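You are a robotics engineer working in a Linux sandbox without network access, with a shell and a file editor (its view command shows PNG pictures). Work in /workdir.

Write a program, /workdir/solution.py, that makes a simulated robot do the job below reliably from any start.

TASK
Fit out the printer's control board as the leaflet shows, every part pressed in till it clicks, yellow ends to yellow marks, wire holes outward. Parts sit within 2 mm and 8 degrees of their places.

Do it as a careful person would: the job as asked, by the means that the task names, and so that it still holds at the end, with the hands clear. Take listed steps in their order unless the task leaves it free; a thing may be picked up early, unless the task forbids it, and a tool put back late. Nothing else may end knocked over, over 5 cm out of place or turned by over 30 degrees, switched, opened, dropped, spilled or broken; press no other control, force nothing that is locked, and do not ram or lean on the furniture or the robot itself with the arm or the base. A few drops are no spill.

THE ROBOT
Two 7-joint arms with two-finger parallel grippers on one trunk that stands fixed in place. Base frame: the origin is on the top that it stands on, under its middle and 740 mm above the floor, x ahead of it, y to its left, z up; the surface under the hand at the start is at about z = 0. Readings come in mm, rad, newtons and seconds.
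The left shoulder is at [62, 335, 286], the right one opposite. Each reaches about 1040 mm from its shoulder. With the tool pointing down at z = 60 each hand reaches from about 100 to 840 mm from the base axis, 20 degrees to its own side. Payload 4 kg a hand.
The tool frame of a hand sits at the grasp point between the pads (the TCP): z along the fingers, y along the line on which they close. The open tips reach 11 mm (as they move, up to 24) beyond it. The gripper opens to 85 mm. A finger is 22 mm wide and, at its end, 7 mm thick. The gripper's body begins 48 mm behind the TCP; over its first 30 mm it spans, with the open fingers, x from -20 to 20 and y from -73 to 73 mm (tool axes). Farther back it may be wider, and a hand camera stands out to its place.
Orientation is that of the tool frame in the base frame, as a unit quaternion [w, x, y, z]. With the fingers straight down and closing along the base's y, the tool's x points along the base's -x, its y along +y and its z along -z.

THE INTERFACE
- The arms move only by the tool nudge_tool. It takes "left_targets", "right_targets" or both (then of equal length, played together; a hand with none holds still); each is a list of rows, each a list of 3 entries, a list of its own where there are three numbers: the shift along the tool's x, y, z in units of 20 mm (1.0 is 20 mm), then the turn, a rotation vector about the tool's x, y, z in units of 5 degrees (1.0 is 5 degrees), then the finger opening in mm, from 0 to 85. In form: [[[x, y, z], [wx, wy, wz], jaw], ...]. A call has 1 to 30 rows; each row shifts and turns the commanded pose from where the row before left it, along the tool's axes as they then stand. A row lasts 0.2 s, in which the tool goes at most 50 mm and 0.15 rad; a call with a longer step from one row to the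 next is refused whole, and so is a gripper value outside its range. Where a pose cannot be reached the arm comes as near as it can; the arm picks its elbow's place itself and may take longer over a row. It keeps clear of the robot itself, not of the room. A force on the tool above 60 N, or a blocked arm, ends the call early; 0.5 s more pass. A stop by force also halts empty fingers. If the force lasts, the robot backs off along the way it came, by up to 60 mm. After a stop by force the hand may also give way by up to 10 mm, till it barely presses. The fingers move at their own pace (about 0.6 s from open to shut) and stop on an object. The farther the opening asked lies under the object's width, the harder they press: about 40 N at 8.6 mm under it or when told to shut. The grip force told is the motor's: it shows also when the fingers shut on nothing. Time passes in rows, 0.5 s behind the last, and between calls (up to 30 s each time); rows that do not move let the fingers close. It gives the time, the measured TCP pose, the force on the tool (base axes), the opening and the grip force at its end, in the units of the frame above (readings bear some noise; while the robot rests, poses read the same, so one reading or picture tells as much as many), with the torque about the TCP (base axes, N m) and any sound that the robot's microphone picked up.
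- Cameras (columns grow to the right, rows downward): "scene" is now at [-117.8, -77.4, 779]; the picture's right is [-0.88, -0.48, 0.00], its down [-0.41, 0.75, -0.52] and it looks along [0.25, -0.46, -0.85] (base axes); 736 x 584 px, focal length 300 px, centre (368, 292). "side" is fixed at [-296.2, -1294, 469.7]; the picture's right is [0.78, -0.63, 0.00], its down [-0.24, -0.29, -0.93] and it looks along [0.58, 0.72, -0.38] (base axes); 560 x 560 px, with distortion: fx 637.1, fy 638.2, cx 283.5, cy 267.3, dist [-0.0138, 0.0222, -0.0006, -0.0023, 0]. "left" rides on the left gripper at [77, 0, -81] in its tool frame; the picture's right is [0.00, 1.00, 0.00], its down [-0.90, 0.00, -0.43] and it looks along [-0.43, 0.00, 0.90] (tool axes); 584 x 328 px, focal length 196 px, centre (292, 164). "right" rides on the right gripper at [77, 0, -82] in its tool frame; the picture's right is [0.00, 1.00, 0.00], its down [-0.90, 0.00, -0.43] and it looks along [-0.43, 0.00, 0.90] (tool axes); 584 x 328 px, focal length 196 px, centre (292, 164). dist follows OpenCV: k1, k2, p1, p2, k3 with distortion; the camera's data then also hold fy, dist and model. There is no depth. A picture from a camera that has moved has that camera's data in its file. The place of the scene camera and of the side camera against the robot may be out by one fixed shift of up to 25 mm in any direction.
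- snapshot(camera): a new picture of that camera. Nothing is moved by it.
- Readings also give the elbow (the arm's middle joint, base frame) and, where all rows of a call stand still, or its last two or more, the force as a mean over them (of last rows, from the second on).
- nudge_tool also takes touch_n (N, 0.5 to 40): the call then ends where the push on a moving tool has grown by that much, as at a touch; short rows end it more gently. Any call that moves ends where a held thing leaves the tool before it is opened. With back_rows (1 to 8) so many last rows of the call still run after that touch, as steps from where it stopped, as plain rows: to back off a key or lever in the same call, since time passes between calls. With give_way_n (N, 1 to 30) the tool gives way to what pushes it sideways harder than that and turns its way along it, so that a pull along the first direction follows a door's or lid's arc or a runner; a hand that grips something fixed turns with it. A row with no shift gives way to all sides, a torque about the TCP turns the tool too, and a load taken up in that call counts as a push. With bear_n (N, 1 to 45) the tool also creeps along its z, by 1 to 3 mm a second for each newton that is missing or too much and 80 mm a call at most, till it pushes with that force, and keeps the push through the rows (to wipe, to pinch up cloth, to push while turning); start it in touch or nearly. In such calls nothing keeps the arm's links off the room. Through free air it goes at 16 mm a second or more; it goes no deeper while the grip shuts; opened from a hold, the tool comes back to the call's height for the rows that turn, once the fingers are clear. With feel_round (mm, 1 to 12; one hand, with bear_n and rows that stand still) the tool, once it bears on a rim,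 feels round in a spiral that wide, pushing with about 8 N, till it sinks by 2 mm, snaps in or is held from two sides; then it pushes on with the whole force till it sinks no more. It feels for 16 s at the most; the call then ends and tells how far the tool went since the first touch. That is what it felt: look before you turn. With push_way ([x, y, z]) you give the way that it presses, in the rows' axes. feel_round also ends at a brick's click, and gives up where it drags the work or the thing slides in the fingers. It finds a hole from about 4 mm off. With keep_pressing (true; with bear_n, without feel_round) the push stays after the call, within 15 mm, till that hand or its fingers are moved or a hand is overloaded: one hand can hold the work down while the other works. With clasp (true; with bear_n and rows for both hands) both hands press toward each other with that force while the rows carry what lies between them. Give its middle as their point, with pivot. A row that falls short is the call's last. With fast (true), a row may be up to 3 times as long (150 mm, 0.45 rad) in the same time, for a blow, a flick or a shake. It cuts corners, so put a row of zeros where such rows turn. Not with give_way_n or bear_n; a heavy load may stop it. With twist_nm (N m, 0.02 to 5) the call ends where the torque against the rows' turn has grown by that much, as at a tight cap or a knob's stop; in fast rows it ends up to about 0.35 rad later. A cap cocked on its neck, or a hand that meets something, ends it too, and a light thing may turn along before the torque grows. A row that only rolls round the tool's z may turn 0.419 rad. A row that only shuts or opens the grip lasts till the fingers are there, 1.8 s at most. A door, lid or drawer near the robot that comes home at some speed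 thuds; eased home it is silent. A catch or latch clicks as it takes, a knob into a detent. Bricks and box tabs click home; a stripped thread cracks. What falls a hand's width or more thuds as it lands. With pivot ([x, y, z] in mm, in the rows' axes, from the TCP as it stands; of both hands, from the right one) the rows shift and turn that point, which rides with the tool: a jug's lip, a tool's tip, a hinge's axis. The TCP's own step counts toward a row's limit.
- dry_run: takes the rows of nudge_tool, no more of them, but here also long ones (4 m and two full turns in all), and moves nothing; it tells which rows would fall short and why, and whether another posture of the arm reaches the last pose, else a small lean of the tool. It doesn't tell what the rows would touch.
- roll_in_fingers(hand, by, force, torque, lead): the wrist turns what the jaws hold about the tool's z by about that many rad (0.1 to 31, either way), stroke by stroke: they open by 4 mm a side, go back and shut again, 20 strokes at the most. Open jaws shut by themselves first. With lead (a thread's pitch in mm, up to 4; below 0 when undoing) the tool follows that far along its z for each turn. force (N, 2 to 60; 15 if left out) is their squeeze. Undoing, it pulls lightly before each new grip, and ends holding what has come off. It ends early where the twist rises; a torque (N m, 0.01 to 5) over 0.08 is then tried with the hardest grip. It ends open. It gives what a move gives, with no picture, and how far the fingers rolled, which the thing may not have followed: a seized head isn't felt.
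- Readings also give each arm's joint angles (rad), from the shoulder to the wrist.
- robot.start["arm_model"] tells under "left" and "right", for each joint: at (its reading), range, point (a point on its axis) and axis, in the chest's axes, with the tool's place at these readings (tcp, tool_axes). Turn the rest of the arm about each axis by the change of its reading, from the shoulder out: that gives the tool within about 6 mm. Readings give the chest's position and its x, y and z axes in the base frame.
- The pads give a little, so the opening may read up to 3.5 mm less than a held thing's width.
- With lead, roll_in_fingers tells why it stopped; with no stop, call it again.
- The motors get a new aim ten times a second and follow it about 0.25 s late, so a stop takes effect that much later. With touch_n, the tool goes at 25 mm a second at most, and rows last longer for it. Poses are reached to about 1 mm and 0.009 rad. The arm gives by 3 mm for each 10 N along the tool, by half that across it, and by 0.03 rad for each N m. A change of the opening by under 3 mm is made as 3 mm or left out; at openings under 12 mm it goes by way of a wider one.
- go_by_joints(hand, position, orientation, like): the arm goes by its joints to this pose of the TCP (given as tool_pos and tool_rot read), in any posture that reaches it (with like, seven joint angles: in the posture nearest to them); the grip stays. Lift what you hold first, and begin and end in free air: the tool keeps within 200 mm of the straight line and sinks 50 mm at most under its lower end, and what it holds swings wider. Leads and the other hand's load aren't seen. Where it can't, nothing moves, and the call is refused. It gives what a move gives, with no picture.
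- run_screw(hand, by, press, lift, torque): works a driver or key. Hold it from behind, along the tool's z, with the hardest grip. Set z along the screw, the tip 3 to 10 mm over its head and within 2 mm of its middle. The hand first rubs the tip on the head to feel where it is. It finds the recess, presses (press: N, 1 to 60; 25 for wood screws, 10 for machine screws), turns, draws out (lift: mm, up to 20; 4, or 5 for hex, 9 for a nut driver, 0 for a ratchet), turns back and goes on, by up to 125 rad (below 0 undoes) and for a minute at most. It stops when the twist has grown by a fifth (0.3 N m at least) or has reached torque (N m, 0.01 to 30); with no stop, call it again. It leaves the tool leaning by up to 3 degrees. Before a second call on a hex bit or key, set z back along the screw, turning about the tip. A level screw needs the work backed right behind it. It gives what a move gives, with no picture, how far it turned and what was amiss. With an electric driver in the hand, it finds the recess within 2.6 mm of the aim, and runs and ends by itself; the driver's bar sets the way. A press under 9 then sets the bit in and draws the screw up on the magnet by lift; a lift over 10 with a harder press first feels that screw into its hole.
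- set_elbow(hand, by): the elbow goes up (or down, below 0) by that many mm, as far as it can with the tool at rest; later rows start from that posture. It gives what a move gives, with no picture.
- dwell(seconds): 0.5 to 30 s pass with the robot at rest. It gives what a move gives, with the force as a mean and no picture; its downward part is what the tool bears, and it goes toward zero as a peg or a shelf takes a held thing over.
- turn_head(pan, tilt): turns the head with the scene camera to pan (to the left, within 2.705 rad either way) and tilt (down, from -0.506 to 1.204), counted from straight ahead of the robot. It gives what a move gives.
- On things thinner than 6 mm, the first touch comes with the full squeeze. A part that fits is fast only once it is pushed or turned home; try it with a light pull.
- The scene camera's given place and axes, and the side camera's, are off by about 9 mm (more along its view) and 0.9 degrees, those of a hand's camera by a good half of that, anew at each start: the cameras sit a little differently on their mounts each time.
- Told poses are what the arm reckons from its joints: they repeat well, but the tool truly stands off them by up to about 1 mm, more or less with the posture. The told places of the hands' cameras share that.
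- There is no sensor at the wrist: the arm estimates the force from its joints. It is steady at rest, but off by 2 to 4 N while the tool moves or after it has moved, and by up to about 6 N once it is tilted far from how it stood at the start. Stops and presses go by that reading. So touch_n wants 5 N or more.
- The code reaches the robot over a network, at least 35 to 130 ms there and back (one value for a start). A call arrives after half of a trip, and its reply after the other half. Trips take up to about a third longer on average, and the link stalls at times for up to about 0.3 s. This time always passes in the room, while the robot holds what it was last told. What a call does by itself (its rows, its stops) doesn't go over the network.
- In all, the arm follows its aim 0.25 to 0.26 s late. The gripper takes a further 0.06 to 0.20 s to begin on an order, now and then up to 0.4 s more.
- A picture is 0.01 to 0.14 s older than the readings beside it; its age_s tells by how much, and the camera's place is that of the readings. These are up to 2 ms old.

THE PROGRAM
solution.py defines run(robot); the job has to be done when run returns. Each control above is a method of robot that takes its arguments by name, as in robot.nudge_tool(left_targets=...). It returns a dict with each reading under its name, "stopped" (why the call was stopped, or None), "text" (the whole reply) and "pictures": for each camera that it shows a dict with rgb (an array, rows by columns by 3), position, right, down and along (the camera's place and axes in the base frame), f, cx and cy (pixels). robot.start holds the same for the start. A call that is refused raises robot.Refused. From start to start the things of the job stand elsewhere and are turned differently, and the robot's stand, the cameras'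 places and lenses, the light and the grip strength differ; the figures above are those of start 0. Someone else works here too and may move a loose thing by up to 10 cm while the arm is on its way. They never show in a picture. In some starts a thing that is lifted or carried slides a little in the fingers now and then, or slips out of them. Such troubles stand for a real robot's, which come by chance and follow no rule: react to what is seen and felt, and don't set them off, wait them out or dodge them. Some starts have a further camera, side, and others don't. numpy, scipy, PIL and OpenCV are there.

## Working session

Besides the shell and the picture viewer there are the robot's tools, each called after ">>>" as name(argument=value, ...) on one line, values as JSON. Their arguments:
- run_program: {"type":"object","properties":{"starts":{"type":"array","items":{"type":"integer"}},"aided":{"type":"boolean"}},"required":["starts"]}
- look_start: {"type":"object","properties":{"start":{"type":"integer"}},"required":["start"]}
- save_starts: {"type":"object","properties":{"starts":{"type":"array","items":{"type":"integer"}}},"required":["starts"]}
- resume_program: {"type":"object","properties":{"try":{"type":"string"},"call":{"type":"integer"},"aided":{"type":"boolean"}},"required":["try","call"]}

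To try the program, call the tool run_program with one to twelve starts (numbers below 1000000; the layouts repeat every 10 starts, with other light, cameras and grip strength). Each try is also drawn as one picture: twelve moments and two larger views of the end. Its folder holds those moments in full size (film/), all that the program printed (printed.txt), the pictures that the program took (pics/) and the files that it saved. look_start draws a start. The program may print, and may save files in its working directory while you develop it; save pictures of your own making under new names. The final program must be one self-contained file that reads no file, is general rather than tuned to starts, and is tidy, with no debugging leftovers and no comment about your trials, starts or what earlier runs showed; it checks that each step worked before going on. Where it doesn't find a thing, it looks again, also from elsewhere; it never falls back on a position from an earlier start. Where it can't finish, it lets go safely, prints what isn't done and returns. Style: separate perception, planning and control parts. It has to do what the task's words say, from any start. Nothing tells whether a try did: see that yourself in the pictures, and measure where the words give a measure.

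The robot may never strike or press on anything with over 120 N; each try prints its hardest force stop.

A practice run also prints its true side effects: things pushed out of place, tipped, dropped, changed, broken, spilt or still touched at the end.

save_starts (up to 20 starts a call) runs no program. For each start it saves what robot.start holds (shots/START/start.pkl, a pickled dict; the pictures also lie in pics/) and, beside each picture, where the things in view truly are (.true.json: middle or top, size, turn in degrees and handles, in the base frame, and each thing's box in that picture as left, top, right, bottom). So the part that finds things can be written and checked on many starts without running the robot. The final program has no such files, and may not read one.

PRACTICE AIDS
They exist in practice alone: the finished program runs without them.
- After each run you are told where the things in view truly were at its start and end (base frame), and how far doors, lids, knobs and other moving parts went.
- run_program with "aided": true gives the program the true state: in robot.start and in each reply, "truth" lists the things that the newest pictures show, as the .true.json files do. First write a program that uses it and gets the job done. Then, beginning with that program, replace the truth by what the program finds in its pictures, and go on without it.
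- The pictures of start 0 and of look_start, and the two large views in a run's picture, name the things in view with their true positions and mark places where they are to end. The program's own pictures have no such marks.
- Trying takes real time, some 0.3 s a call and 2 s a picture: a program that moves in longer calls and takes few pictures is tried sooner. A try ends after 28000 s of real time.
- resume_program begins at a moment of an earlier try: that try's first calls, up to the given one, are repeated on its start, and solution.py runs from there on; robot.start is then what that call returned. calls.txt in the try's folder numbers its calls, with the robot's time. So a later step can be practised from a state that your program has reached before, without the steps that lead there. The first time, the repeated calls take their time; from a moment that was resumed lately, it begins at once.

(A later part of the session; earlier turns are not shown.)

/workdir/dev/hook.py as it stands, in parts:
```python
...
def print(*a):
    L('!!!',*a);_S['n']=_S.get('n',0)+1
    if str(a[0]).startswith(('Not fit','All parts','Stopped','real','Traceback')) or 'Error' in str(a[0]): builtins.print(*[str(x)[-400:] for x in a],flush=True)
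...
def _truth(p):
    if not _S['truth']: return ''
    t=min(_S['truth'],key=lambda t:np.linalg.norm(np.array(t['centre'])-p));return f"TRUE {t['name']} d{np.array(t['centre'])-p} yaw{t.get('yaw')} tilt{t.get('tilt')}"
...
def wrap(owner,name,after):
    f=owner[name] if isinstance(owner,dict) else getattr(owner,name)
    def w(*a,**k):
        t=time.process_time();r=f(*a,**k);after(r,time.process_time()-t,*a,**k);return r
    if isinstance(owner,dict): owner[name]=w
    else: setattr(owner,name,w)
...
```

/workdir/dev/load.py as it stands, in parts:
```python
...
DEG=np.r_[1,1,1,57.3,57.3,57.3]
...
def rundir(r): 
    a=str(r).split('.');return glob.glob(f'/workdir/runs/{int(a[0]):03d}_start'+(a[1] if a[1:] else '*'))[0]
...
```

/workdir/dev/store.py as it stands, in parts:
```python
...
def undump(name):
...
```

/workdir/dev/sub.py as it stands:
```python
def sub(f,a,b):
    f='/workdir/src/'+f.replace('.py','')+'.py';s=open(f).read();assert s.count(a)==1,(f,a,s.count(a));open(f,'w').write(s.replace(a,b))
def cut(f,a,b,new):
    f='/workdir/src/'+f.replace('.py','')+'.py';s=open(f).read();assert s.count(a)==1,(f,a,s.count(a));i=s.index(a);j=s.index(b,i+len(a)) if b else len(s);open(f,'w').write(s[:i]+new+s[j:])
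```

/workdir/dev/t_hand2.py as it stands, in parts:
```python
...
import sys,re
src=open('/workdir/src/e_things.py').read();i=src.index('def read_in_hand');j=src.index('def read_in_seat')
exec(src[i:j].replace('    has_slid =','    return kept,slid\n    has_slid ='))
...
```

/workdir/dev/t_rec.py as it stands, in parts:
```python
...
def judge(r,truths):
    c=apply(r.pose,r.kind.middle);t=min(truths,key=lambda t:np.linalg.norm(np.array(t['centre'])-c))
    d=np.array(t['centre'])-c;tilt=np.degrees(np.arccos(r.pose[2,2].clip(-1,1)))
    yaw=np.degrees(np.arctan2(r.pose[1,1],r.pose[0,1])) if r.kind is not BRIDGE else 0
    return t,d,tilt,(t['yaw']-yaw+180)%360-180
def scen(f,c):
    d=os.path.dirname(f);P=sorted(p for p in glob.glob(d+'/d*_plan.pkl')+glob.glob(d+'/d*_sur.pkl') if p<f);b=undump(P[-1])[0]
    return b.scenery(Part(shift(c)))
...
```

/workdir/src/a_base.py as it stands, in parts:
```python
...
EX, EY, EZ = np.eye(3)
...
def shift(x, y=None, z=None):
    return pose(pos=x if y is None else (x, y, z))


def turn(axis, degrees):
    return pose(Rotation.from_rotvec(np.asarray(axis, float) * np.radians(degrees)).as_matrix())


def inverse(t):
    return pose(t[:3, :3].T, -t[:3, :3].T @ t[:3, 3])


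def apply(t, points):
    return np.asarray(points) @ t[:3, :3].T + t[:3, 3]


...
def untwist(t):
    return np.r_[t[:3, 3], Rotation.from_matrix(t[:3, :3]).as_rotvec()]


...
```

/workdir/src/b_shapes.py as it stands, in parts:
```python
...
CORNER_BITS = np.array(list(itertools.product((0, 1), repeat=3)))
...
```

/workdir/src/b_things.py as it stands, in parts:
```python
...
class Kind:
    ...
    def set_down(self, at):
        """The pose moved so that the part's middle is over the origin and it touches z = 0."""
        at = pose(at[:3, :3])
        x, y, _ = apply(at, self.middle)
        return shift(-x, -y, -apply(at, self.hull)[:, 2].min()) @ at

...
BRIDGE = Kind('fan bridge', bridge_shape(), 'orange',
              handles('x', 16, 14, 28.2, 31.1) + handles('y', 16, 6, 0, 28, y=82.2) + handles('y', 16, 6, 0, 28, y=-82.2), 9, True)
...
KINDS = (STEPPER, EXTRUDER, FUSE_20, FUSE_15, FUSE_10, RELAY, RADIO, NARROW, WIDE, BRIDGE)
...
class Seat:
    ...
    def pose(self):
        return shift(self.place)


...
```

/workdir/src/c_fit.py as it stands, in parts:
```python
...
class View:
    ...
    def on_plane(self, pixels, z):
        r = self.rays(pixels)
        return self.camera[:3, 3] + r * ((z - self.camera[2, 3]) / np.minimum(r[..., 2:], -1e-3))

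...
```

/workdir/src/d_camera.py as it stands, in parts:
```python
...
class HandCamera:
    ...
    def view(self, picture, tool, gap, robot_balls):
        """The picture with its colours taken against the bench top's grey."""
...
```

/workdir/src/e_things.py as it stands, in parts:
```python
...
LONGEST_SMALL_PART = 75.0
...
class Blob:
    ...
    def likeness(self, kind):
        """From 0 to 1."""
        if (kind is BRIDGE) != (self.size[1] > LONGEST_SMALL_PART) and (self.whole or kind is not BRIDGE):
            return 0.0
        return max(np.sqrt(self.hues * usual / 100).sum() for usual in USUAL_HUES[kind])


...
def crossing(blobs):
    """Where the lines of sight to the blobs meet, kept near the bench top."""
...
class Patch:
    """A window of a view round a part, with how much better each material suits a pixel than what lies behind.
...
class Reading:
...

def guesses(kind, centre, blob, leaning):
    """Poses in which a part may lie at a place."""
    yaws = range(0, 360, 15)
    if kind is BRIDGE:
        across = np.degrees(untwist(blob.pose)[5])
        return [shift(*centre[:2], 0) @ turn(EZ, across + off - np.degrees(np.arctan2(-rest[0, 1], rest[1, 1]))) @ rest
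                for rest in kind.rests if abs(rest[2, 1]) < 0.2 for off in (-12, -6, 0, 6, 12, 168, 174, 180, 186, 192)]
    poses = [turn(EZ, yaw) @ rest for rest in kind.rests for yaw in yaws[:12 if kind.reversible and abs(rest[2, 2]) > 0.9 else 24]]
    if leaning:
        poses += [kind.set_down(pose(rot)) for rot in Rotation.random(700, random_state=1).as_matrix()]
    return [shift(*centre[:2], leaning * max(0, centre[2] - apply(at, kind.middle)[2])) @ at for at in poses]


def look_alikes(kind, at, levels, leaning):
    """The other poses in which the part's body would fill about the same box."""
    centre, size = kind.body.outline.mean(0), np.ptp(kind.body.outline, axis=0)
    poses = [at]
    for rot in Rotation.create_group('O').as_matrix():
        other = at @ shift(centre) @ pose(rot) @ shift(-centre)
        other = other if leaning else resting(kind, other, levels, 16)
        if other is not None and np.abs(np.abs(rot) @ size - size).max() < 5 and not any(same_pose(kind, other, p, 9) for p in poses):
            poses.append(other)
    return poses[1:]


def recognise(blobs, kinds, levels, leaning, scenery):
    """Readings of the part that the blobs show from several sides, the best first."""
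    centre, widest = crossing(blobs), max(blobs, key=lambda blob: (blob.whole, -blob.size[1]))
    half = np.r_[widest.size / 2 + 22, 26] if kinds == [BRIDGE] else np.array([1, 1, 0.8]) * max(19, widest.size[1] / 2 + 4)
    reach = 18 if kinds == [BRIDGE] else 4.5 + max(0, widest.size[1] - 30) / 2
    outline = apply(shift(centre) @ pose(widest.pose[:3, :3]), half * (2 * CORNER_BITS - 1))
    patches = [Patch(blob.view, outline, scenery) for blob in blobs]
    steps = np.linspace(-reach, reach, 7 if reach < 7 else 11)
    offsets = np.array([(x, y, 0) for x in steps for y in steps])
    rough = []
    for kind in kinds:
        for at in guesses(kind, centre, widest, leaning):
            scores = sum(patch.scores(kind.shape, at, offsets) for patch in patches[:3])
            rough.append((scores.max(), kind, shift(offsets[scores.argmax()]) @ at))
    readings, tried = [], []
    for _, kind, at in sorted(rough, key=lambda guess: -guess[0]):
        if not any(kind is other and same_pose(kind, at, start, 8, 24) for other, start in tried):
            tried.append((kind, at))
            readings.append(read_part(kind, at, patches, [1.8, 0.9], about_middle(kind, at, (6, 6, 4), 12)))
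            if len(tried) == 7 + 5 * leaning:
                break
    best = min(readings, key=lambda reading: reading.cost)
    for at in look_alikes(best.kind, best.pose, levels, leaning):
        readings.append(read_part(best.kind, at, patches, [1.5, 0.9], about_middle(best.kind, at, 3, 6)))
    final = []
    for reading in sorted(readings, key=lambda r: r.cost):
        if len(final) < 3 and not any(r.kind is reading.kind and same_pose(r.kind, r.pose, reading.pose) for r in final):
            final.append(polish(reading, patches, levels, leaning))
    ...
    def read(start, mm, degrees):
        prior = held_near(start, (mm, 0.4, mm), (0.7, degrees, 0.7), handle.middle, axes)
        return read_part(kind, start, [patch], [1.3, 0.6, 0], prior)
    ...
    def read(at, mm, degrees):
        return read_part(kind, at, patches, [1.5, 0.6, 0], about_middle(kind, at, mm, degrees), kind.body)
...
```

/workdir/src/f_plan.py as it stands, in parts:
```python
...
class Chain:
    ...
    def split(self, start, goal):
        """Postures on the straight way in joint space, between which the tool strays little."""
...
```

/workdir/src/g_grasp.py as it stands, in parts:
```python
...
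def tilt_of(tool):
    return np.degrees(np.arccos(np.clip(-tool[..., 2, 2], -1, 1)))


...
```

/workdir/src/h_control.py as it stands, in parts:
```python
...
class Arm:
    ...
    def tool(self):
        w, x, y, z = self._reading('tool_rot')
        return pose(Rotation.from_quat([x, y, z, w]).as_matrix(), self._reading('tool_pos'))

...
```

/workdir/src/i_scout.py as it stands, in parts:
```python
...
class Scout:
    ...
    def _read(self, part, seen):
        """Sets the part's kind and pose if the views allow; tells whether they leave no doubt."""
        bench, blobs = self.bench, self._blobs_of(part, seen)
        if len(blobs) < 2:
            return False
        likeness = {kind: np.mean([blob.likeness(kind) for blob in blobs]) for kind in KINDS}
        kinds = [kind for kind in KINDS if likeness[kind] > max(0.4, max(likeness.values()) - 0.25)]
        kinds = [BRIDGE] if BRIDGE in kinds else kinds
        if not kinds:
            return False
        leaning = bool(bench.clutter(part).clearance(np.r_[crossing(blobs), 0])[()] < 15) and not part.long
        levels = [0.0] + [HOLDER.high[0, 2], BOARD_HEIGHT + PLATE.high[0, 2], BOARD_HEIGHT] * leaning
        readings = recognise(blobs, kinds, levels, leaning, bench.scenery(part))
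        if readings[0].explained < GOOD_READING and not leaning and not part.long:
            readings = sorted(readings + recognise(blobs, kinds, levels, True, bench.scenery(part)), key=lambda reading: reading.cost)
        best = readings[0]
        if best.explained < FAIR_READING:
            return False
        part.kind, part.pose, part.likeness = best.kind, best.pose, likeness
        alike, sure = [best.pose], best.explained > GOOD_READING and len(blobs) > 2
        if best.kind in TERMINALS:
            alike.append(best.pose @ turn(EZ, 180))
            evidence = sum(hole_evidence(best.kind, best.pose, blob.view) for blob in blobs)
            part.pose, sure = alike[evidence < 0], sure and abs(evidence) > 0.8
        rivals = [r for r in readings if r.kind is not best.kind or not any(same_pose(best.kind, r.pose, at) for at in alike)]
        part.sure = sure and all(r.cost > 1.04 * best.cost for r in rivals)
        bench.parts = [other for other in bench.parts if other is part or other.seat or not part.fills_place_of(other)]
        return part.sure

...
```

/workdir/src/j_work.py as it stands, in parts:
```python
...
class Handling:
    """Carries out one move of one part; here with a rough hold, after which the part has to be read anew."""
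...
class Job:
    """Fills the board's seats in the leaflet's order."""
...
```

```bash
cd /workdir; cat > dev/extra.py <<'EOF'
wrap(FineHandling,'_offset',lambda r,t,s,g:L('   depth',np.round(r[1],1),'at',untwist(inverse(g)@s.arm.tool@s.held)*DEG))
_rel=Handling._release
def _r(s,o,about=None):
    if about is not None: L('   final',untwist(inverse(about)@s.arm.tool@s.held)*DEG,'open',o)
    _rel(s,o,about)
Handling._release=_r
wrap(G,'way_up',lambda r,t,*a:len(r)>1 and L('   WAYUP',r[0],f'{t:.1f}s'))
def _sh(m,t,P):
    n=D('shift',(P.bench,P.motions,P.hand_costs,P.part,m))
    if m is None: return L(' MOVE rough none',n,P.part.name,P.part.centre,f'{t:.1f}s')
    L(' MOVE rough',n,P.part.name,P.part.centre,m.hand,f'tilt {tilt_of(m.start@m.grasp.tool):.0f} w {m.grasp.handle.width:.1f} cost {m.cost:.1f}',m.end[:2,3],f'{t:.1f}s',_truth(P.part.centre))
wrap(ShiftPlanner,'next_move',_sh)
LIMIT=3300
_nm=Job._next_move
def _n(s,seat):
    if time.time()-_T0>LIMIT: raise RuntimeError('time limit')
    if s.spent[seat]>13: s.spent[seat]=99
    try: _nm(s,seat)
    except (ValueError,cv2.error): print(traceback.format_exc()[-900:]);raise
Job._next_move=_n
EOF
cat dev/load.py dev/t_rec.py dev/rv.py; ls; ls tries 2>/dev/null | tail -5; df -h /workdir | tail -1
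```

```text
import os
os.environ["OMP_NUM_THREADS"]=os.environ["OPENBLAS_NUM_THREADS"]="1"
"""executes the src files in one namespace (development)"""
import glob,pickle,os,time
def _load(g,upto='z'):
    for f in sorted(glob.glob('/workdir/src/*.py')):
        if os.path.basename(f)[0]<=upto: exec(compile(open(f).read(),f,'exec'),g)
_load(globals())
np.set_printoptions(precision=2,suppress=True,linewidth=170)
_a=np.radians(25.5)
NOM=pose(np.array([[0,1,0],[-np.cos(_a),0,-np.sin(_a)],[-np.sin(_a),0,np.cos(_a)]]).T,(77,0,-81.5))
def shots(run,tags=None):
    D=[pickle.load(open(f,'rb')) for f in sorted(glob.glob(f'/workdir/runs/{run}*/shot*.pkl'))]
    return [d for d in D if tags is None or d['tag'] in tags.split(',')]
def told(d):
    u,_,v=np.linalg.svd(np.c_[d['right'],d['down'],d['along']]); return pose(u@v,d['position'])
def mkview(d,corr=np.eye(4),blur=.6,grey=None):
    rgb=d['rgb'].astype('f')
    if grey is None:
        hsv=cv2.cvtColor(d['rgb'],cv2.COLOR_RGB2HSV)[:190]; m=(hsv[...,1]<45)&(hsv[...,2]>60)&(hsv[...,2]<170)
        grey=np.median(rgb[:190][m],0)
    free=np.ones(rgb.shape[:2],'f');free[190:]=0
    T=told(d)
    return View(rgb/np.float32(grey),T@corr,d['f'],np.array([d['cx']-.5,d['cy']-.5]),blur,T@inverse(NOM),d['state'][d['hand']+'_finger_gap'],d['hand'],free)
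def show(cs,out,scale=4,cols=2,size=None):
    ims=[]
    for c in cs:
        im=np.hstack([c.image,c.drawn,1+c.left*c.trust[...,None]*1.5]);s=scale if size is None else size/c.image.shape[0]
        ims.append(cv2.resize((np.clip(im/2.2,0,1)**.8*255).astype('u1')[...,::-1],None,fx=s,fy=s,interpolation=cv2.INTER_CUBIC))
    tile(ims,out,cols)
def tile(ims,out,cols):
    h=max(i.shape[0] for i in ims);w=max(i.shape[1] for i in ims);rows=(len(ims)+cols-1)//cols
    M=np.zeros((rows*h,cols*w,3),np.uint8)
    for k,i in enumerate(ims): M[k//cols*h:k//cols*h+i.shape[0],k%cols*w:k%cols*w+i.shape[1]]=i
    cv2.imwrite('/workdir/pics/'+out,M)
exec(open('/workdir/dev/store.py').read())
DEG=np.r_[1,1,1,57.3,57.3,57.3]
def pic(v): return (np.clip(v.rgb/2.2,0,1)**.8*255).astype('u1')[...,::-1]
def rundir(r): 
    a=str(r).split('.');return glob.glob(f'/workdir/runs/{int(a[0]):03d}_start'+(a[1] if a[1:] else '*'))[0]
def dd(r,n): return undump(glob.glob(f"{rundir(r)}/d{int(n):03d}_*.pkl")[0])
# t_rec.py RUN [name filter] [new]  -> regression over recognise dumps
from load import *
import sys,re
from multiprocessing import Pool
NAMES={STEPPER:'stepper',EXTRUDER:'extruder',FUSE_20:'blade',FUSE_15:'blade',FUSE_10:'blade',RELAY:'plug-in',RADIO:'radio',NARROW:'narrow',WIDE:'wide',BRIDGE:'fan'}
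def judge(r,truths):
    c=apply(r.pose,r.kind.middle);t=min(truths,key=lambda t:np.linalg.norm(np.array(t['centre'])-c))
    d=np.array(t['centre'])-c;tilt=np.degrees(np.arccos(r.pose[2,2].clip(-1,1)))
    yaw=np.degrees(np.arctan2(r.pose[1,1],r.pose[0,1])) if r.kind is not BRIDGE else 0
    return t,d,tilt,(t['yaw']-yaw+180)%360-180
def scen(f,c):
    d=os.path.dirname(f);P=sorted(p for p in glob.glob(d+'/d*_plan.pkl')+glob.glob(d+'/d*_sur.pkl') if p<f);b=undump(P[-1])[0]
    return b.scenery(Part(shift(c)))
def one(a):
    f,new=a;A,R=undump(f);blobs,kinds,levels,leaning=A[:4];t0=time.time()
    if new: R=recognise(blobs,kinds,levels,leaning,A[4] if len(A)>4 else scen(f,crossing(blobs)))
    truths=[t for b in blobs for t in (b.view.truth or []) if 'yaw' in t]
    if not truths: return None
    t,d,tilt,dy=judge(R[0],truths)
    ok=t['name'].startswith(NAMES[R[0].kind]) and np.linalg.norm(d)<2.4 and abs(tilt-t.get('tilt',0))<12
    riv=[r for r in R[1:] if r.kind is not R[0].kind or not same_pose(R[0].kind,r.pose,R[0].pose)]
    return f.split('start')[1].replace('/d',':')[:-8],ok,t['name'],d,tilt,t.get('tilt'),dy,R[0].explained,(riv[0].cost/R[0].cost if riv else 9),len(blobs),leaning,time.time()-t0,R[0].kind.name,abs(R[0].pose[2,1])
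if __name__=='__main__':
    run=int(sys.argv[1]);flt=sys.argv[2] if len(sys.argv)>2 else '';new=len(sys.argv)>3;F=[]
    for d in sorted(glob.glob(f'/workdir/runs/{run:03d}_*')):
        for l in open(d+'/log.txt'):
            if l.startswith('  REC') and re.search(flt,l.split('TRUE')[-1]):
                if 'TRUE' in l and np.abs(np.array(re.findall(r'-?[\d.]+',re.search(r' d\[(.*?)\]',l)[1]),float)).max()>9: continue
                F.append((f'{d}/{l.split()[1]}.pkl',new))
    with Pool(2) as p: O=[o for o in p.map(one,F,1) if o]
    pickle.dump(O,open('/tmp/rec.pkl','wb'))
    for o in O:
        if not o[1] or os.environ.get('ALL'): print(o[0],'ok ' if o[1] else 'BAD',o[2][:8],o[12][:5],o[3].round(1),f'tilt {o[4]:.0f}/{o[5]} dy {o[6]:.0f} expl {o[7]:.2f} riv {o[8]:.2f} n{o[9]}','lean'*o[10])
    print(sum(o[1] for o in O),'of',len(O),'time',np.mean([o[11] for o in O]))
# rv.py 17.19:31,... -> per view: image | best | rival
from load import *
import sys

rows=[];r=None
for s in sys.argv[1].split(','):
    if ':' in s: r,s=s.split(':')
    f=glob.glob(f"{rundir(r)}/d{int(s):03d}_*.pkl")[0];A,R=undump(f);blobs,kinds,levels,leaning=A[:4];sc=A[4] if len(A)>4 else scen(f,crossing(blobs))
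    if not os.environ.get('OLD'): R=recognise(blobs,kinds,levels,leaning,sc)
    print(r,s,[(x.kind.name[:6],round(x.cost),x.pose[2,:3].round(1).tolist()) for x in R]);row=[]
    S=int(os.environ.get('S',110))
    for b in blobs[:5]:
        p=Patch(b.view,box_round(R[0].kind.shape,R[0].pose,1),sc);cs=[Comparison(p.view,p.window,[*sc,(x.kind.shape,x.pose)],true_colours=True) for x in R[:2]]
        ims=[cs[0].image]+[c.drawn for c in cs];h,w=ims[0].shape[:2];k=S/max(h,w)
        t=np.zeros((S,3*S+6,3),'u1')
        for i,im in enumerate(ims):
            im=cv2.resize((np.clip(im/2.0,0,1)**.65*255).astype('u1')[...,::-1],None,fx=k,fy=k,interpolation=cv2.INTER_CUBIC)[:S,:S];t[:im.shape[0],i*S:i*S+im.shape[1]]=im
        row.append(t)
    rows+=row+[np.zeros_like(t)]*(5-len(row))
tile(rows,'m.png',5)
__pycache__
build.sh
dev
kin0.py
listtruth.py
mont.py
pics
runs
shots
solution.py
src
start0
/dev/vda        252G  5.7G   76G   7% /
```

```bash
cd /workdir; grep -h "REC" runs/018_*/log.txt | grep -i "fan brid" | cut -c1-260 | head -50; cd dev; OLD=1 S=130 python3 rv.py 18.14:196,197,198,18.15:162,18.11:238,226
```

```text
  REC d117_rec [167, 168, 169, 170, 171]  [ 326.8 -619.8   15.2] up [ 1. -0.  0.] [('fan brid', 0.59, 335824), ('fan brid', 0.02, 443779), ('fan brid', -0.04, 452922)] 18.1s TRUE fan bridge d[ 0.2 -0.2  0.8] yaw-86.0 tilt90
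  REC d226_rec [350, 352, 353, 354]  [  52.1 -386.6   26.5] up [ 1.   0.  -0.2] [('fan brid', -51.03, 12928), ('fan brid', -6.03, 13239), ('fan brid', -2.15, 17713)] 4.0s TRUE wide terminal block d[-20.1 -27.4 -19.5] yaw93.0 tilt90
  REC d227_rec [350, 352, 353, 354] lean [  52.1 -386.6   26.5] up [ 1.   0.  -0.2] [('fan brid', -51.03, 11097), ('fan brid', -6.03, 11363), ('fan brid', -4.49, 11501)] 3.6s TRUE wide terminal block d[-20.1 -27.4 -19.5] yaw93.0 tilt90
  REC d238_rec [369, 370] lean [ 333.9 -700.4   10.2] up [ 1.  -0.1 -0. ] [('fan brid', -0.04, 78952), ('fan brid', -0.29, 81714), ('fan brid', -0.34, 82229)] 4.1s TRUE fan bridge d[-6.9 80.4  5.8] yaw-86.0 tilt90
  REC d033_rec [45, 46, 47]  [ 358.9 -428.1   15.5] up [ 1. -0.  0.] [('fan brid', 0.8, 55145), ('fan brid', 0.05, 92450), ('fan brid', -0.12, 95154)] 7.3s TRUE fan bridge d[1.1 0.1 0.5] yaw75.0 tilt90
  REC d196_rec [254, 255, 256]  [ 46.  192.2   0.4] up [ 0.9 -0.3  0. ] [('fan brid', 0.06, 16135), ('fan brid', -0.3, 19355), ('fan brid', -0.5, 20438)] 3.1s TRUE fan bridge d[-18.   42.8  15.6] yaw112.0 tilt90
  REC d197_rec [254, 255, 256, 257, 258]  [ 44.  211.6  -2.2] up [ 1.  -0.1 -0. ] [('fan brid', 0.42, 30571), ('fan brid', 0.12, 36629), ('fan brid', 0.03, 39908)] 5.0s TRUE fan bridge d[-16.   23.4  18.2] yaw112.0 tilt90
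  REC d198_rec [254, 255, 256, 257, 258, 259, 260]  [ 32.5 225.2  11.9] up [ 1.  -0.1  0. ] [('fan brid', 0.51, 39050), ('fan brid', -0.09, 57595), ('fan brid', -0.2, 60439)] 7.0s TRUE fan bridge d[-4.5  9.8  4.1] yaw112.0 tilt90
  REC d162_rec [222, 221, 223]  [ 308.4 -785.5   22.8] up [ 1.  -0.1  0.2] [('fan brid', 0.71, 29426), ('fan brid', 0.27, 36805), ('fan brid', -0.28, 63333)] 4.8s TRUE fan bridge d[ 11.6 -11.5  -6.8] yaw90.0 tilt90
  REC d172_rec [228, 230, 229]  [ 320.1 -796.6   15.5] up [1. 0. 0.] [('fan brid', 0.81, 27349), ('fan brid', -0.0, 66511), ('fan brid', -0.01, 67687)] 7.0s TRUE fan bridge d[-0.1 -0.4  0.5] yaw90.0 tilt90
  REC d083_rec [108, 109]  [ 315.5 -672.6   16. ] up [ 1. -0. -0.] [('fan brid', 0.03, 34800), ('fan brid', 0.06, 41630), ('fan brid', -0.43, 45919)] 3.6s TRUE blade fuse d[ -9.5  42.6 -13. ] yaw50.0 tilt87
  REC d085_rec [110, 111, 112]  [ 320.3 -752.1   15.6] up [ 1.  0. -0.] [('fan brid', 0.74, 38865), ('fan brid', 0.11, 79912), ('fan brid', -0.06, 83981)] 6.7s TRUE fan bridge d[-0.3  0.1  0.4] yaw-85.0 tilt90
18.14 196 [('fan br', 16135, [0.9, -0.3, 0.0]), ('fan br', 19355, [1.0, 0.1, -0.0]), ('fan br', 20438, [1.0, 0.1, -0.0])]
18.14 197 [('fan br', 30571, [1.0, -0.1, -0.0]), ('fan br', 36629, [1.0, 0.1, -0.0]), ('fan br', 39908, [1.0, 0.2, -0.1])]
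18.14 198 [('fan br', 39050, [1.0, -0.1, 0.0]), ('fan br', 57595, [0.2, 0.0, 1.0]), ('fan br', 60439, [0.1, 0.0, 1.0])]
18.15 162 [('fan br', 29426, [1.0, -0.1, 0.2]), ('fan br', 36805, [-0.0, 0.0, 1.0]), ('fan br', 63333, [0.3, -0.1, -0.9])]
18.11 238 [('fan br', 78952, [1.0, -0.1, -0.0]), ('fan br', 81714, [-0.2, -0.1, 1.0]), ('fan br', 82229, [0.9, 0.3, 0.2])]
18.11 226 [('fan br', 12928, [1.0, 0.0, -0.2]), ('fan br', 13239, [0.1, 0.1, 1.0]), ('fan br', 17713, [0.9, 0.1, 0.4])]
```

View /workdir/pics/m.png

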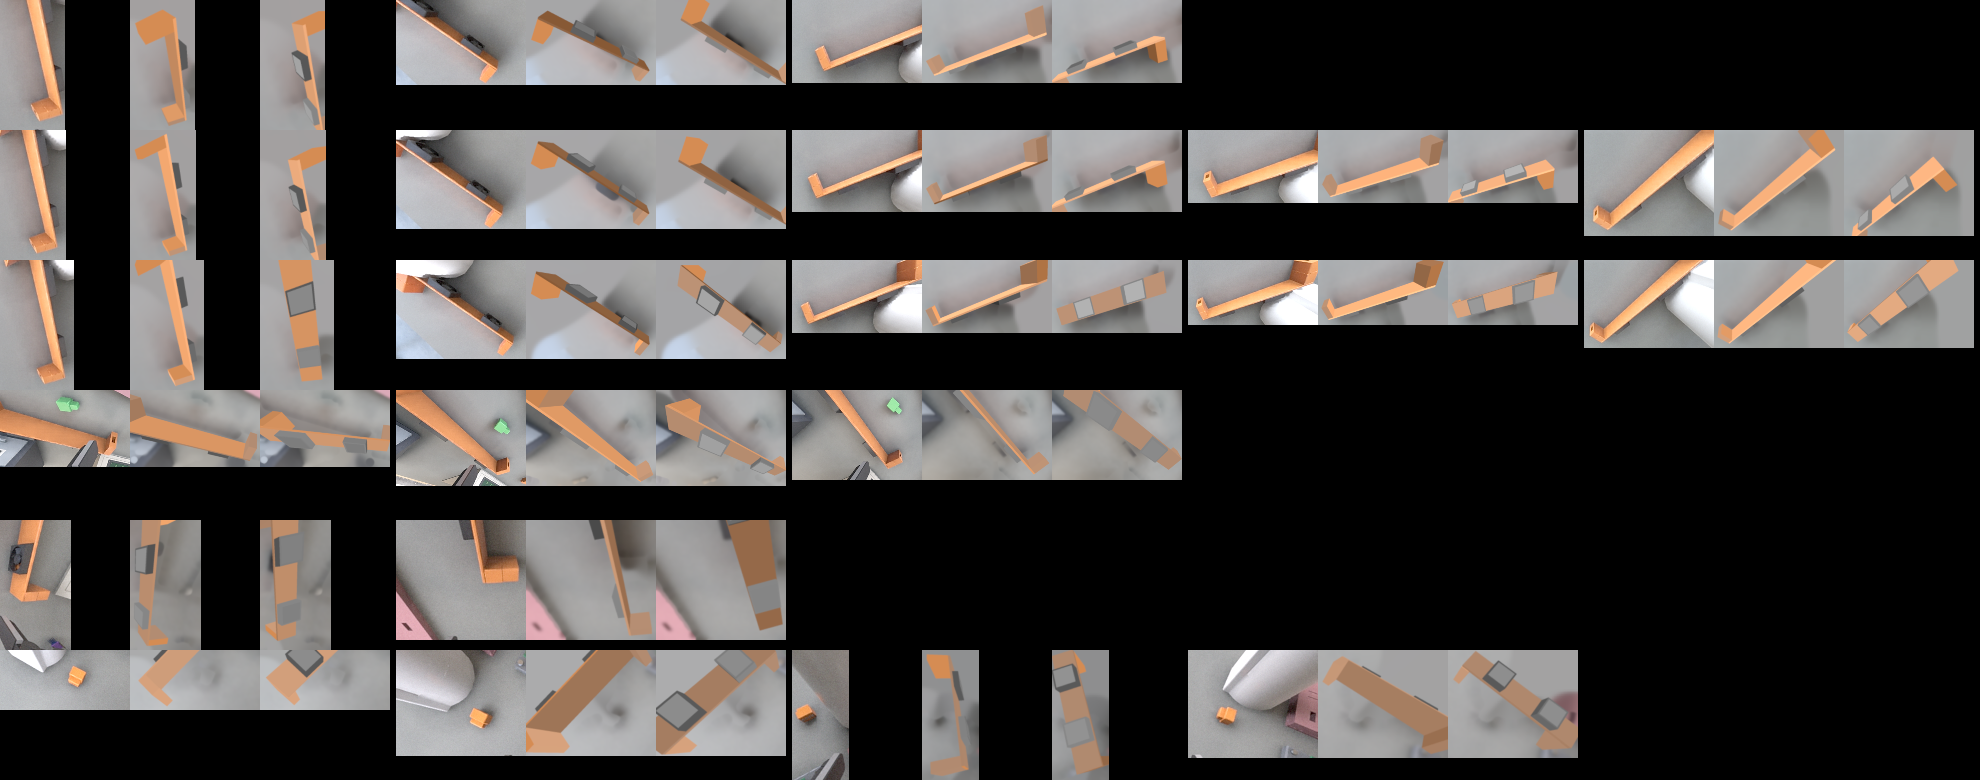

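```bash
cd /workdir; cat > /tmp/e.py <<'EOF'
exec(open('/workdir/dev/sub.py').read())
cut('e_things','def guesses(kind, centre','def look_alikes(','''def small_guesses(blobs, kinds, leaning):
    """A box round the part that the blobs show, (kind, pose) that it may have there, and by how much those may be out."""
    centre, widest = crossing(blobs), max(blobs, key=lambda blob: (blob.whole, -blob.size[1]))
    half = np.array([1, 1, 0.8]) * max(19, widest.size[1] / 2 + 4)
    guesses = []
    for kind in kinds:
        poses = [turn(EZ, yaw) @ rest for rest in kind.rests
                 for yaw in range(0, 180 if kind.reversible and abs(rest[2, 2]) > 0.9 else 360, 15)]
        if leaning:
            poses += [kind.set_down(pose(rot)) for rot in Rotation.random(700, random_state=1).as_matrix()]
        guesses += [(kind, shift(*centre[:2], leaning * max(0, centre[2] - apply(at, kind.middle)[2])) @ at) for at in poses]
    outline = apply(shift(centre) @ pose(widest.pose[:3, :3]), half * (2 * CORNER_BITS - 1))
    return outline, guesses, 4.5 + max(0, widest.size[1] - 30) / 2


def bridge_guesses(blobs):
    """The same for the bridge, of which the views may show only one end."""
    frame, half = max(blobs, key=lambda blob: blob.size[1]).pose @ shift(0, 0, 7), BRIDGE.shape.outline[-1, 1]
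    points = apply(inverse(frame), np.vstack([blob.view.on_plane(blob.pixels, frame[2, 3]) for blob in blobs]))
    first, last = np.sort(np.percentile(points[:, 1], (0.5, 99.5)) + (half, -half))
    frame = frame @ shift(np.median(points[:, 0]), (first + last) / 2, 0)
    slack = (last - first) / 2
    rests = [turn(EZ, -np.degrees(np.arctan2(-rest[0, 1], rest[1, 1]))) @ rest for rest in BRIDGE.rests if abs(rest[2, 1]) < 0.2]
    guesses = [(BRIDGE, frame @ shift(0, along, -frame[2, 3]) @ turn(EZ, yaw + half_turn) @ rest)
               for along in np.linspace(-slack, slack, int(slack / 8) + 2) for yaw in (-10, -5, 0, 5, 10)
               for rest in rests for half_turn in (0, 180)[:1 + (rest[2, 0] > 0.9)] if rest[2, 0] > -0.9]
    return apply(frame, (48, half + slack + 12, 22) * (2 * CORNER_BITS - 1)), guesses, 18


''')
cut('e_things','    centre, widest = crossing(blobs), max(blobs, key=lambda blob: (blob.whole, -blob.size[1]))\n    half = np.r_[','    readings, tried = [], []','''    outline, guesses, reach = bridge_guesses(blobs) if kinds == [BRIDGE] else small_guesses(blobs, kinds, leaning)
    patches = [Patch(blob.view, outline, scenery) for blob in blobs]
    steps = np.linspace(-reach, reach, 7 if reach < 7 else 11)
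    offsets = np.array([(x, y, 0) for x in steps for y in steps])
    rough = []
    for kind, at in guesses:
        scores = sum(patch.scores(kind.shape, at, offsets) for patch in patches[:3])
        rough.append((scores.max(), kind, shift(offsets[scores.argmax()]) @ at))
''')
sub('e_things','''            if len(tried) == 7 + 5 * leaning:''','''            if len(tried) == (4 if kind is BRIDGE else 7 + 5 * leaning):''')
sub('i_scout','''        kinds = [kind for kind in KINDS if likeness[kind] > max(0.4, max(likeness.values()) - 0.25)]
        kinds = [BRIDGE] if BRIDGE in kinds else kinds
''','''        small = [kind for kind in KINDS if kind is not BRIDGE]
        kinds = [kind for kind in small if likeness[kind] > max(0.4, max(map(likeness.get, small)) - 0.25)]
        if likeness[BRIDGE] > 0.4 and max(blob.size[1] for blob in blobs) > LONGEST_SMALL_PART:
            kinds = [BRIDGE]
''')
EOF
python3 /tmp/e.py; cd dev; python3 -c "
from load import *
print([r[2,:3].round(2) for r in BRIDGE.rests]); print(BRIDGE.shape.outline[-1])"; time ALL=1 python3 t_rec.py 18 'fan brid' new; ALL=1 python3 t_rec.py 17 'fan brid' new
```

```text
[array([1., 0., 0.]), array([0., 0., 1.]), array([-0.,  0., -1.]), array([-1.,  0.,  0.])]
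[16.   88.2  39.01]
11:117 ok  fan brid fan b [ 0.2 -0.2  0.8] tilt 89/90 dy -86 expl 0.59 riv 1.31 n5 
14:033 ok  fan brid fan b [1.1 0.1 0.5] tilt 90/90 dy 75 expl 0.80 riv 1.94 n3 
15:172 ok  fan brid fan b [-0.1 -0.4  0.5] tilt 89/90 dy 90 expl 0.81 riv 2.59 n3 
16:085 ok  fan brid fan b [-0.3  0.1  0.4] tilt 91/90 dy -85 expl 0.74 riv 2.35 n3 
4 of 4 time 9.155448496341705
10:265 ok  fan brid fan b [-0.6  0.3 -0.1] tilt 91/90 dy -95 expl 0.78 riv 2.28 n3 
10:274 ok  fan brid fan b [0.7 0.3 0.5] tilt 1/0 dy -114 expl 0.74 riv 3.01 n3 
10:278 ok  fan brid fan b [0.1 0.3 0.5] tilt 1/0 dy -114 expl 0.83 riv 3.99 n3 
11:063 ok  fan brid fan b [-1.  -0.4  0.3] tilt 91/90 dy -87 expl 0.78 riv 1.53 n5 
11:064 ok  fan brid fan b [-1.  -0.4  0.3] tilt 91/90 dy -87 expl 0.78 riv 1.53 n5 
11:280 ok  fan brid fan b [-0.6 -0.4  0.3] tilt 91/90 dy -87 expl 0.76 riv 1.43 n3 
11:288 ok  fan brid fan b [-0.5 -0.2  0.2] tilt 90/90 dy -87 expl 0.74 riv 1.21 n3 
11:294 ok  fan brid fan b [-0.7 -0.4  0.4] tilt 91/90 dy -87 expl 0.76 riv 1.43 n3 
11:298 ok  fan brid fan b [-0.9 -0.1  0.2] tilt 91/90 dy -87 expl 0.75 riv 1.41 n3 
12:252 ok  fan brid fan b [ 1.4 -0.1  0.5] tilt 0/0 dy -90 expl 0.82 riv 2.93 n3 
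12:258 ok  fan brid fan b [ 1.5 -0.3  0.5] tilt 0/0 dy -89 expl 0.80 riv 2.17 n2 
12:259 ok  fan brid fan b [ 1.5 -0.4  0.4] tilt 0/0 dy -89 expl 0.79 riv 2.58 n4 
12:282 ok  fan brid fan b [ 0.8 -0.2 -0.2] tilt 167/168 dy 68 expl 0.82 riv 1.51 n3 
12:291 ok  fan brid fan b [ 0.2 -0.3 -0. ] tilt 90/90 dy 74 expl 0.72 riv 3.16 n3 
13:199 ok  fan brid fan b [-1.   0.2  0.1] tilt 90/90 dy 89 expl 0.75 riv 1.81 n2 
14:047 ok  fan brid fan b [ 1.  -0.   0.3] tilt 90/90 dy 75 expl 0.75 riv 1.77 n2 
14:048 ok  fan brid fan b [0.9 0.  0.5] tilt 90/90 dy 75 expl 0.78 riv 1.90 n4 
14:059 ok  fan brid fan b [-0.1 -0.5  0.8] tilt 90/90 dy 75 expl 0.75 riv 2.07 n3 
14:292 ok  fan brid fan b [ 0.5 -0.3  0.8] tilt 0/0 dy 103 expl 0.81 riv 1.27 n3 
15:261 ok  fan brid fan b [ 0.3 -0.4  0.7] tilt 89/90 dy 90 expl 0.79 riv 1.39 n2 lean
15:262 ok  fan brid fan b [ 0.4 -0.1  0.9] tilt 89/90 dy 90 expl 0.84 riv 1.64 n5 
15:357 ok  fan brid fan b [0.2 1.  0.6] tilt 89/90 dy 90 expl 0.75 riv 1.71 n3 
15:363 ok  fan brid fan b [0.2 0.3 0.6] tilt 89/90 dy 90 expl 0.78 riv 1.77 n3 
15:369 ok  fan brid fan b [-0.1  0.1  0.5] tilt 89/90 dy 90 expl 0.79 riv 1.77 n3 
15:375 ok  fan brid fan b [-0.1 -0.   0.5] tilt 89/90 dy 90 expl 0.81 riv 1.81 n3 
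16:050 BAD fan brid fan b [-14.3   7.9 -12.7] tilt 88/90 dy -85 expl 0.71 riv 1.58 n2 
16:067 BAD fan brid fan b [-12.2  17.9  -6.7] tilt 91/90 dy -85 expl 0.39 riv 1.01 n3 
16:749 BAD fan brid fan b [ 3.5 -2.4 -0.3] tilt 90/90 dy -85 expl 0.54 riv 1.50 n3 
16:750 BAD fan brid fan b [ 4.9  3.4 -5.3] tilt 90/90 dy -85 expl 0.56 riv 1.01 n4 
16:772 BAD fan brid fan b [ 3.3  8.9 -9.9] tilt 92/90 dy -85 expl 0.58 riv 1.34 n2 
16:773 BAD fan brid fan b [ 2.9  4.8 -5.7] tilt 92/90 dy -85 expl 0.53 riv 1.29 n3 
17:165 ok  fan brid fan b [ 1.8 -0.9  0.4] tilt 91/90 dy -93 expl 0.66 riv 1.33 n3 
17:170 ok  fan brid fan b [-1.  -0.9  0.1] tilt 90/90 dy -93 expl 0.58 riv 2.11 n3 
18:177 ok  fan brid fan b [ 1.1 -0.5  0.5] tilt 0/0 dy -85 expl 0.65 riv 2.17 n2 
18:217 ok  fan brid fan b [0.7 0.2 0.5] tilt 0/0 dy -85 expl 0.81 riv 2.22 n3 
18:237 ok  fan brid fan b [ 1.1 -0.1  0.6] tilt 0/0 dy -85 expl 0.79 riv 2.09 n3 
19:273 ok  fan brid fan b [0.7 0.3 0.2] tilt 91/90 dy -72 expl 0.81 riv 1.84 n3 
19:276 ok  fan brid fan b [0.1 0.3 0.1] tilt 91/90 dy -72 expl 0.81 riv 1.49 n2 
19:278 ok  fan brid fan b [-0.1  0.2  0.2] tilt 91/90 dy -72 expl 0.80 riv 1.47 n2 
19:280 ok  fan brid fan b [ 0.  -0.1  0.2] tilt 91/90 dy -72 expl 0.80 riv 1.48 n2 
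34 of 40 time 6.521418702602387
real	0m21.728s
user	0m33.625s
sys	0m3.109s
```

```bash
cd /workdir/dev; cat > t_br.py <<'EOF'
from load import *
import sys
from t_rec import judge,scen
r=None
for s in sys.argv[1].split(','):
    if ':' in s: r,s=s.split(':')
    f=glob.glob(f"{rundir(r)}/d{int(s):03d}_*.pkl")[0];A,R=undump(f);blobs,kinds,levels,leaning=A[:4];sc=A[4] if len(A)>4 else scen(f,crossing(blobs))
    t0=time.time();R=recognise(blobs,kinds,levels,leaning,sc)
    T=[t for b in blobs for t in (b.view.truth or []) if 'yaw' in t and t['name'].startswith('fan')]
    t,d,tilt,dy=judge(R[0],T);print(r,s,d,tilt,t['tilt'],[(round(x.explained,2),round(x.cost)) for x in R],[b.size.round() for b in blobs],f'{time.time()-t0:.1f}')
EOF
python3 t_br.py 18.14:196,197,198,18.15:162,18.11:238,17.16:50,67,749,750,772; S=130 python3 rv.py 17.16:50,67,749,750,772
```

```text
18.14 196 [0.16 0.74 0.55] 89.94618967143809 90 [(np.float32(0.8), 7542), (np.float32(0.58), 13931), (np.float32(-0.16), 22088)] [array([43., 62.]), array([44., 76.]), array([ 39., 123.])] 9.4
18.14 197 [0.08 0.15 0.45] 90.39430823207763 90 [(np.float32(0.82), 14015), (np.float32(0.64), 29210), (np.float32(0.25), 45358)] [array([43., 62.]), array([44., 76.]), array([ 39., 123.]), array([ 52., 118.]), array([ 53., 134.])] 12.9
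18.14 198 [0.32 0.42 0.66] 89.96779823814468 90 [(np.float32(0.8), 25149), (np.float32(0.09), 72625), (np.float32(-0.03), 86175)] [array([43., 62.]), array([44., 76.]), array([ 39., 123.]), array([ 52., 118.]), array([ 53., 134.]), array([ 69., 153.]), array([ 61., 200.])] 11.9
18.15 162 [-1.28  0.64  0.39] 90.1703573104646 90 [(np.float32(0.78), 54663), (np.float32(0.51), 95244), (np.float32(0.48), 101732)] [array([22., 27.]), array([ 66., 214.]), array([ 47., 166.])] 9.0
18.11 238 [-0.62  2.35  8.16] 91.76484884280664 90 [(np.float32(0.61), 119805), (np.float32(0.3), 121217), (np.float32(0.28), 127369)] [array([60., 99.]), array([40., 55.])] 6.7
17.16 50 [-14.26   7.94 -12.68] 87.98994736243866 90 [(np.float32(0.71), 12577), (np.float32(0.71), 12609), (np.float32(0.18), 19809)] [array([ 52., 142.]), array([ 45., 204.])] 1.5
17.16 67 [-12.15  17.95  -6.66] 90.95845195747913 90 [(np.float32(0.39), 30074), (np.float32(0.37), 30389), (np.float32(0.28), 33348)] [array([ 44., 116.]), array([ 47., 147.]), array([ 44., 239.])] 2.9
17.16 749 [ 3.46 -2.38 -0.25] 89.86011035724472 90 [(np.float32(0.54), 38743), (np.float32(0.18), 58261), (np.float32(0.17), 58494)] [array([ 42., 221.]), array([ 71., 226.]), array([ 58., 228.])] 6.8
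17.16 750 [ 4.89  3.37 -5.31] 90.02430150012711 90 [(np.float32(0.56), 62607), (np.float32(0.55), 63091), (np.float32(0.14), 83278)] [array([ 42., 221.]), array([ 71., 226.]), array([ 58., 228.]), array([ 68., 234.])] 5.9
17.16 772 [ 3.32  8.91 -9.95] 91.66720660292674 90 [(np.float32(0.58), 26947), (np.float32(0.18), 35982), (np.float32(-0.1), 39799)] [array([ 63., 228.]), array([ 53., 224.])] 3.9Traceback (most recent call last):
  File "/workdir/dev/rv.py", line 8, in <module>
    f=glob.glob(f"{rundir(r)}/d{int(s):03d}_*.pkl")[0];A,R=undump(f);blobs,kinds,levels,leaning=A[:4];sc=A[4] if len(A)>4 else scen(f,crossing(blobs))
                                                                                                                               ^^^^
NameError: name 'scen' is not defined
```

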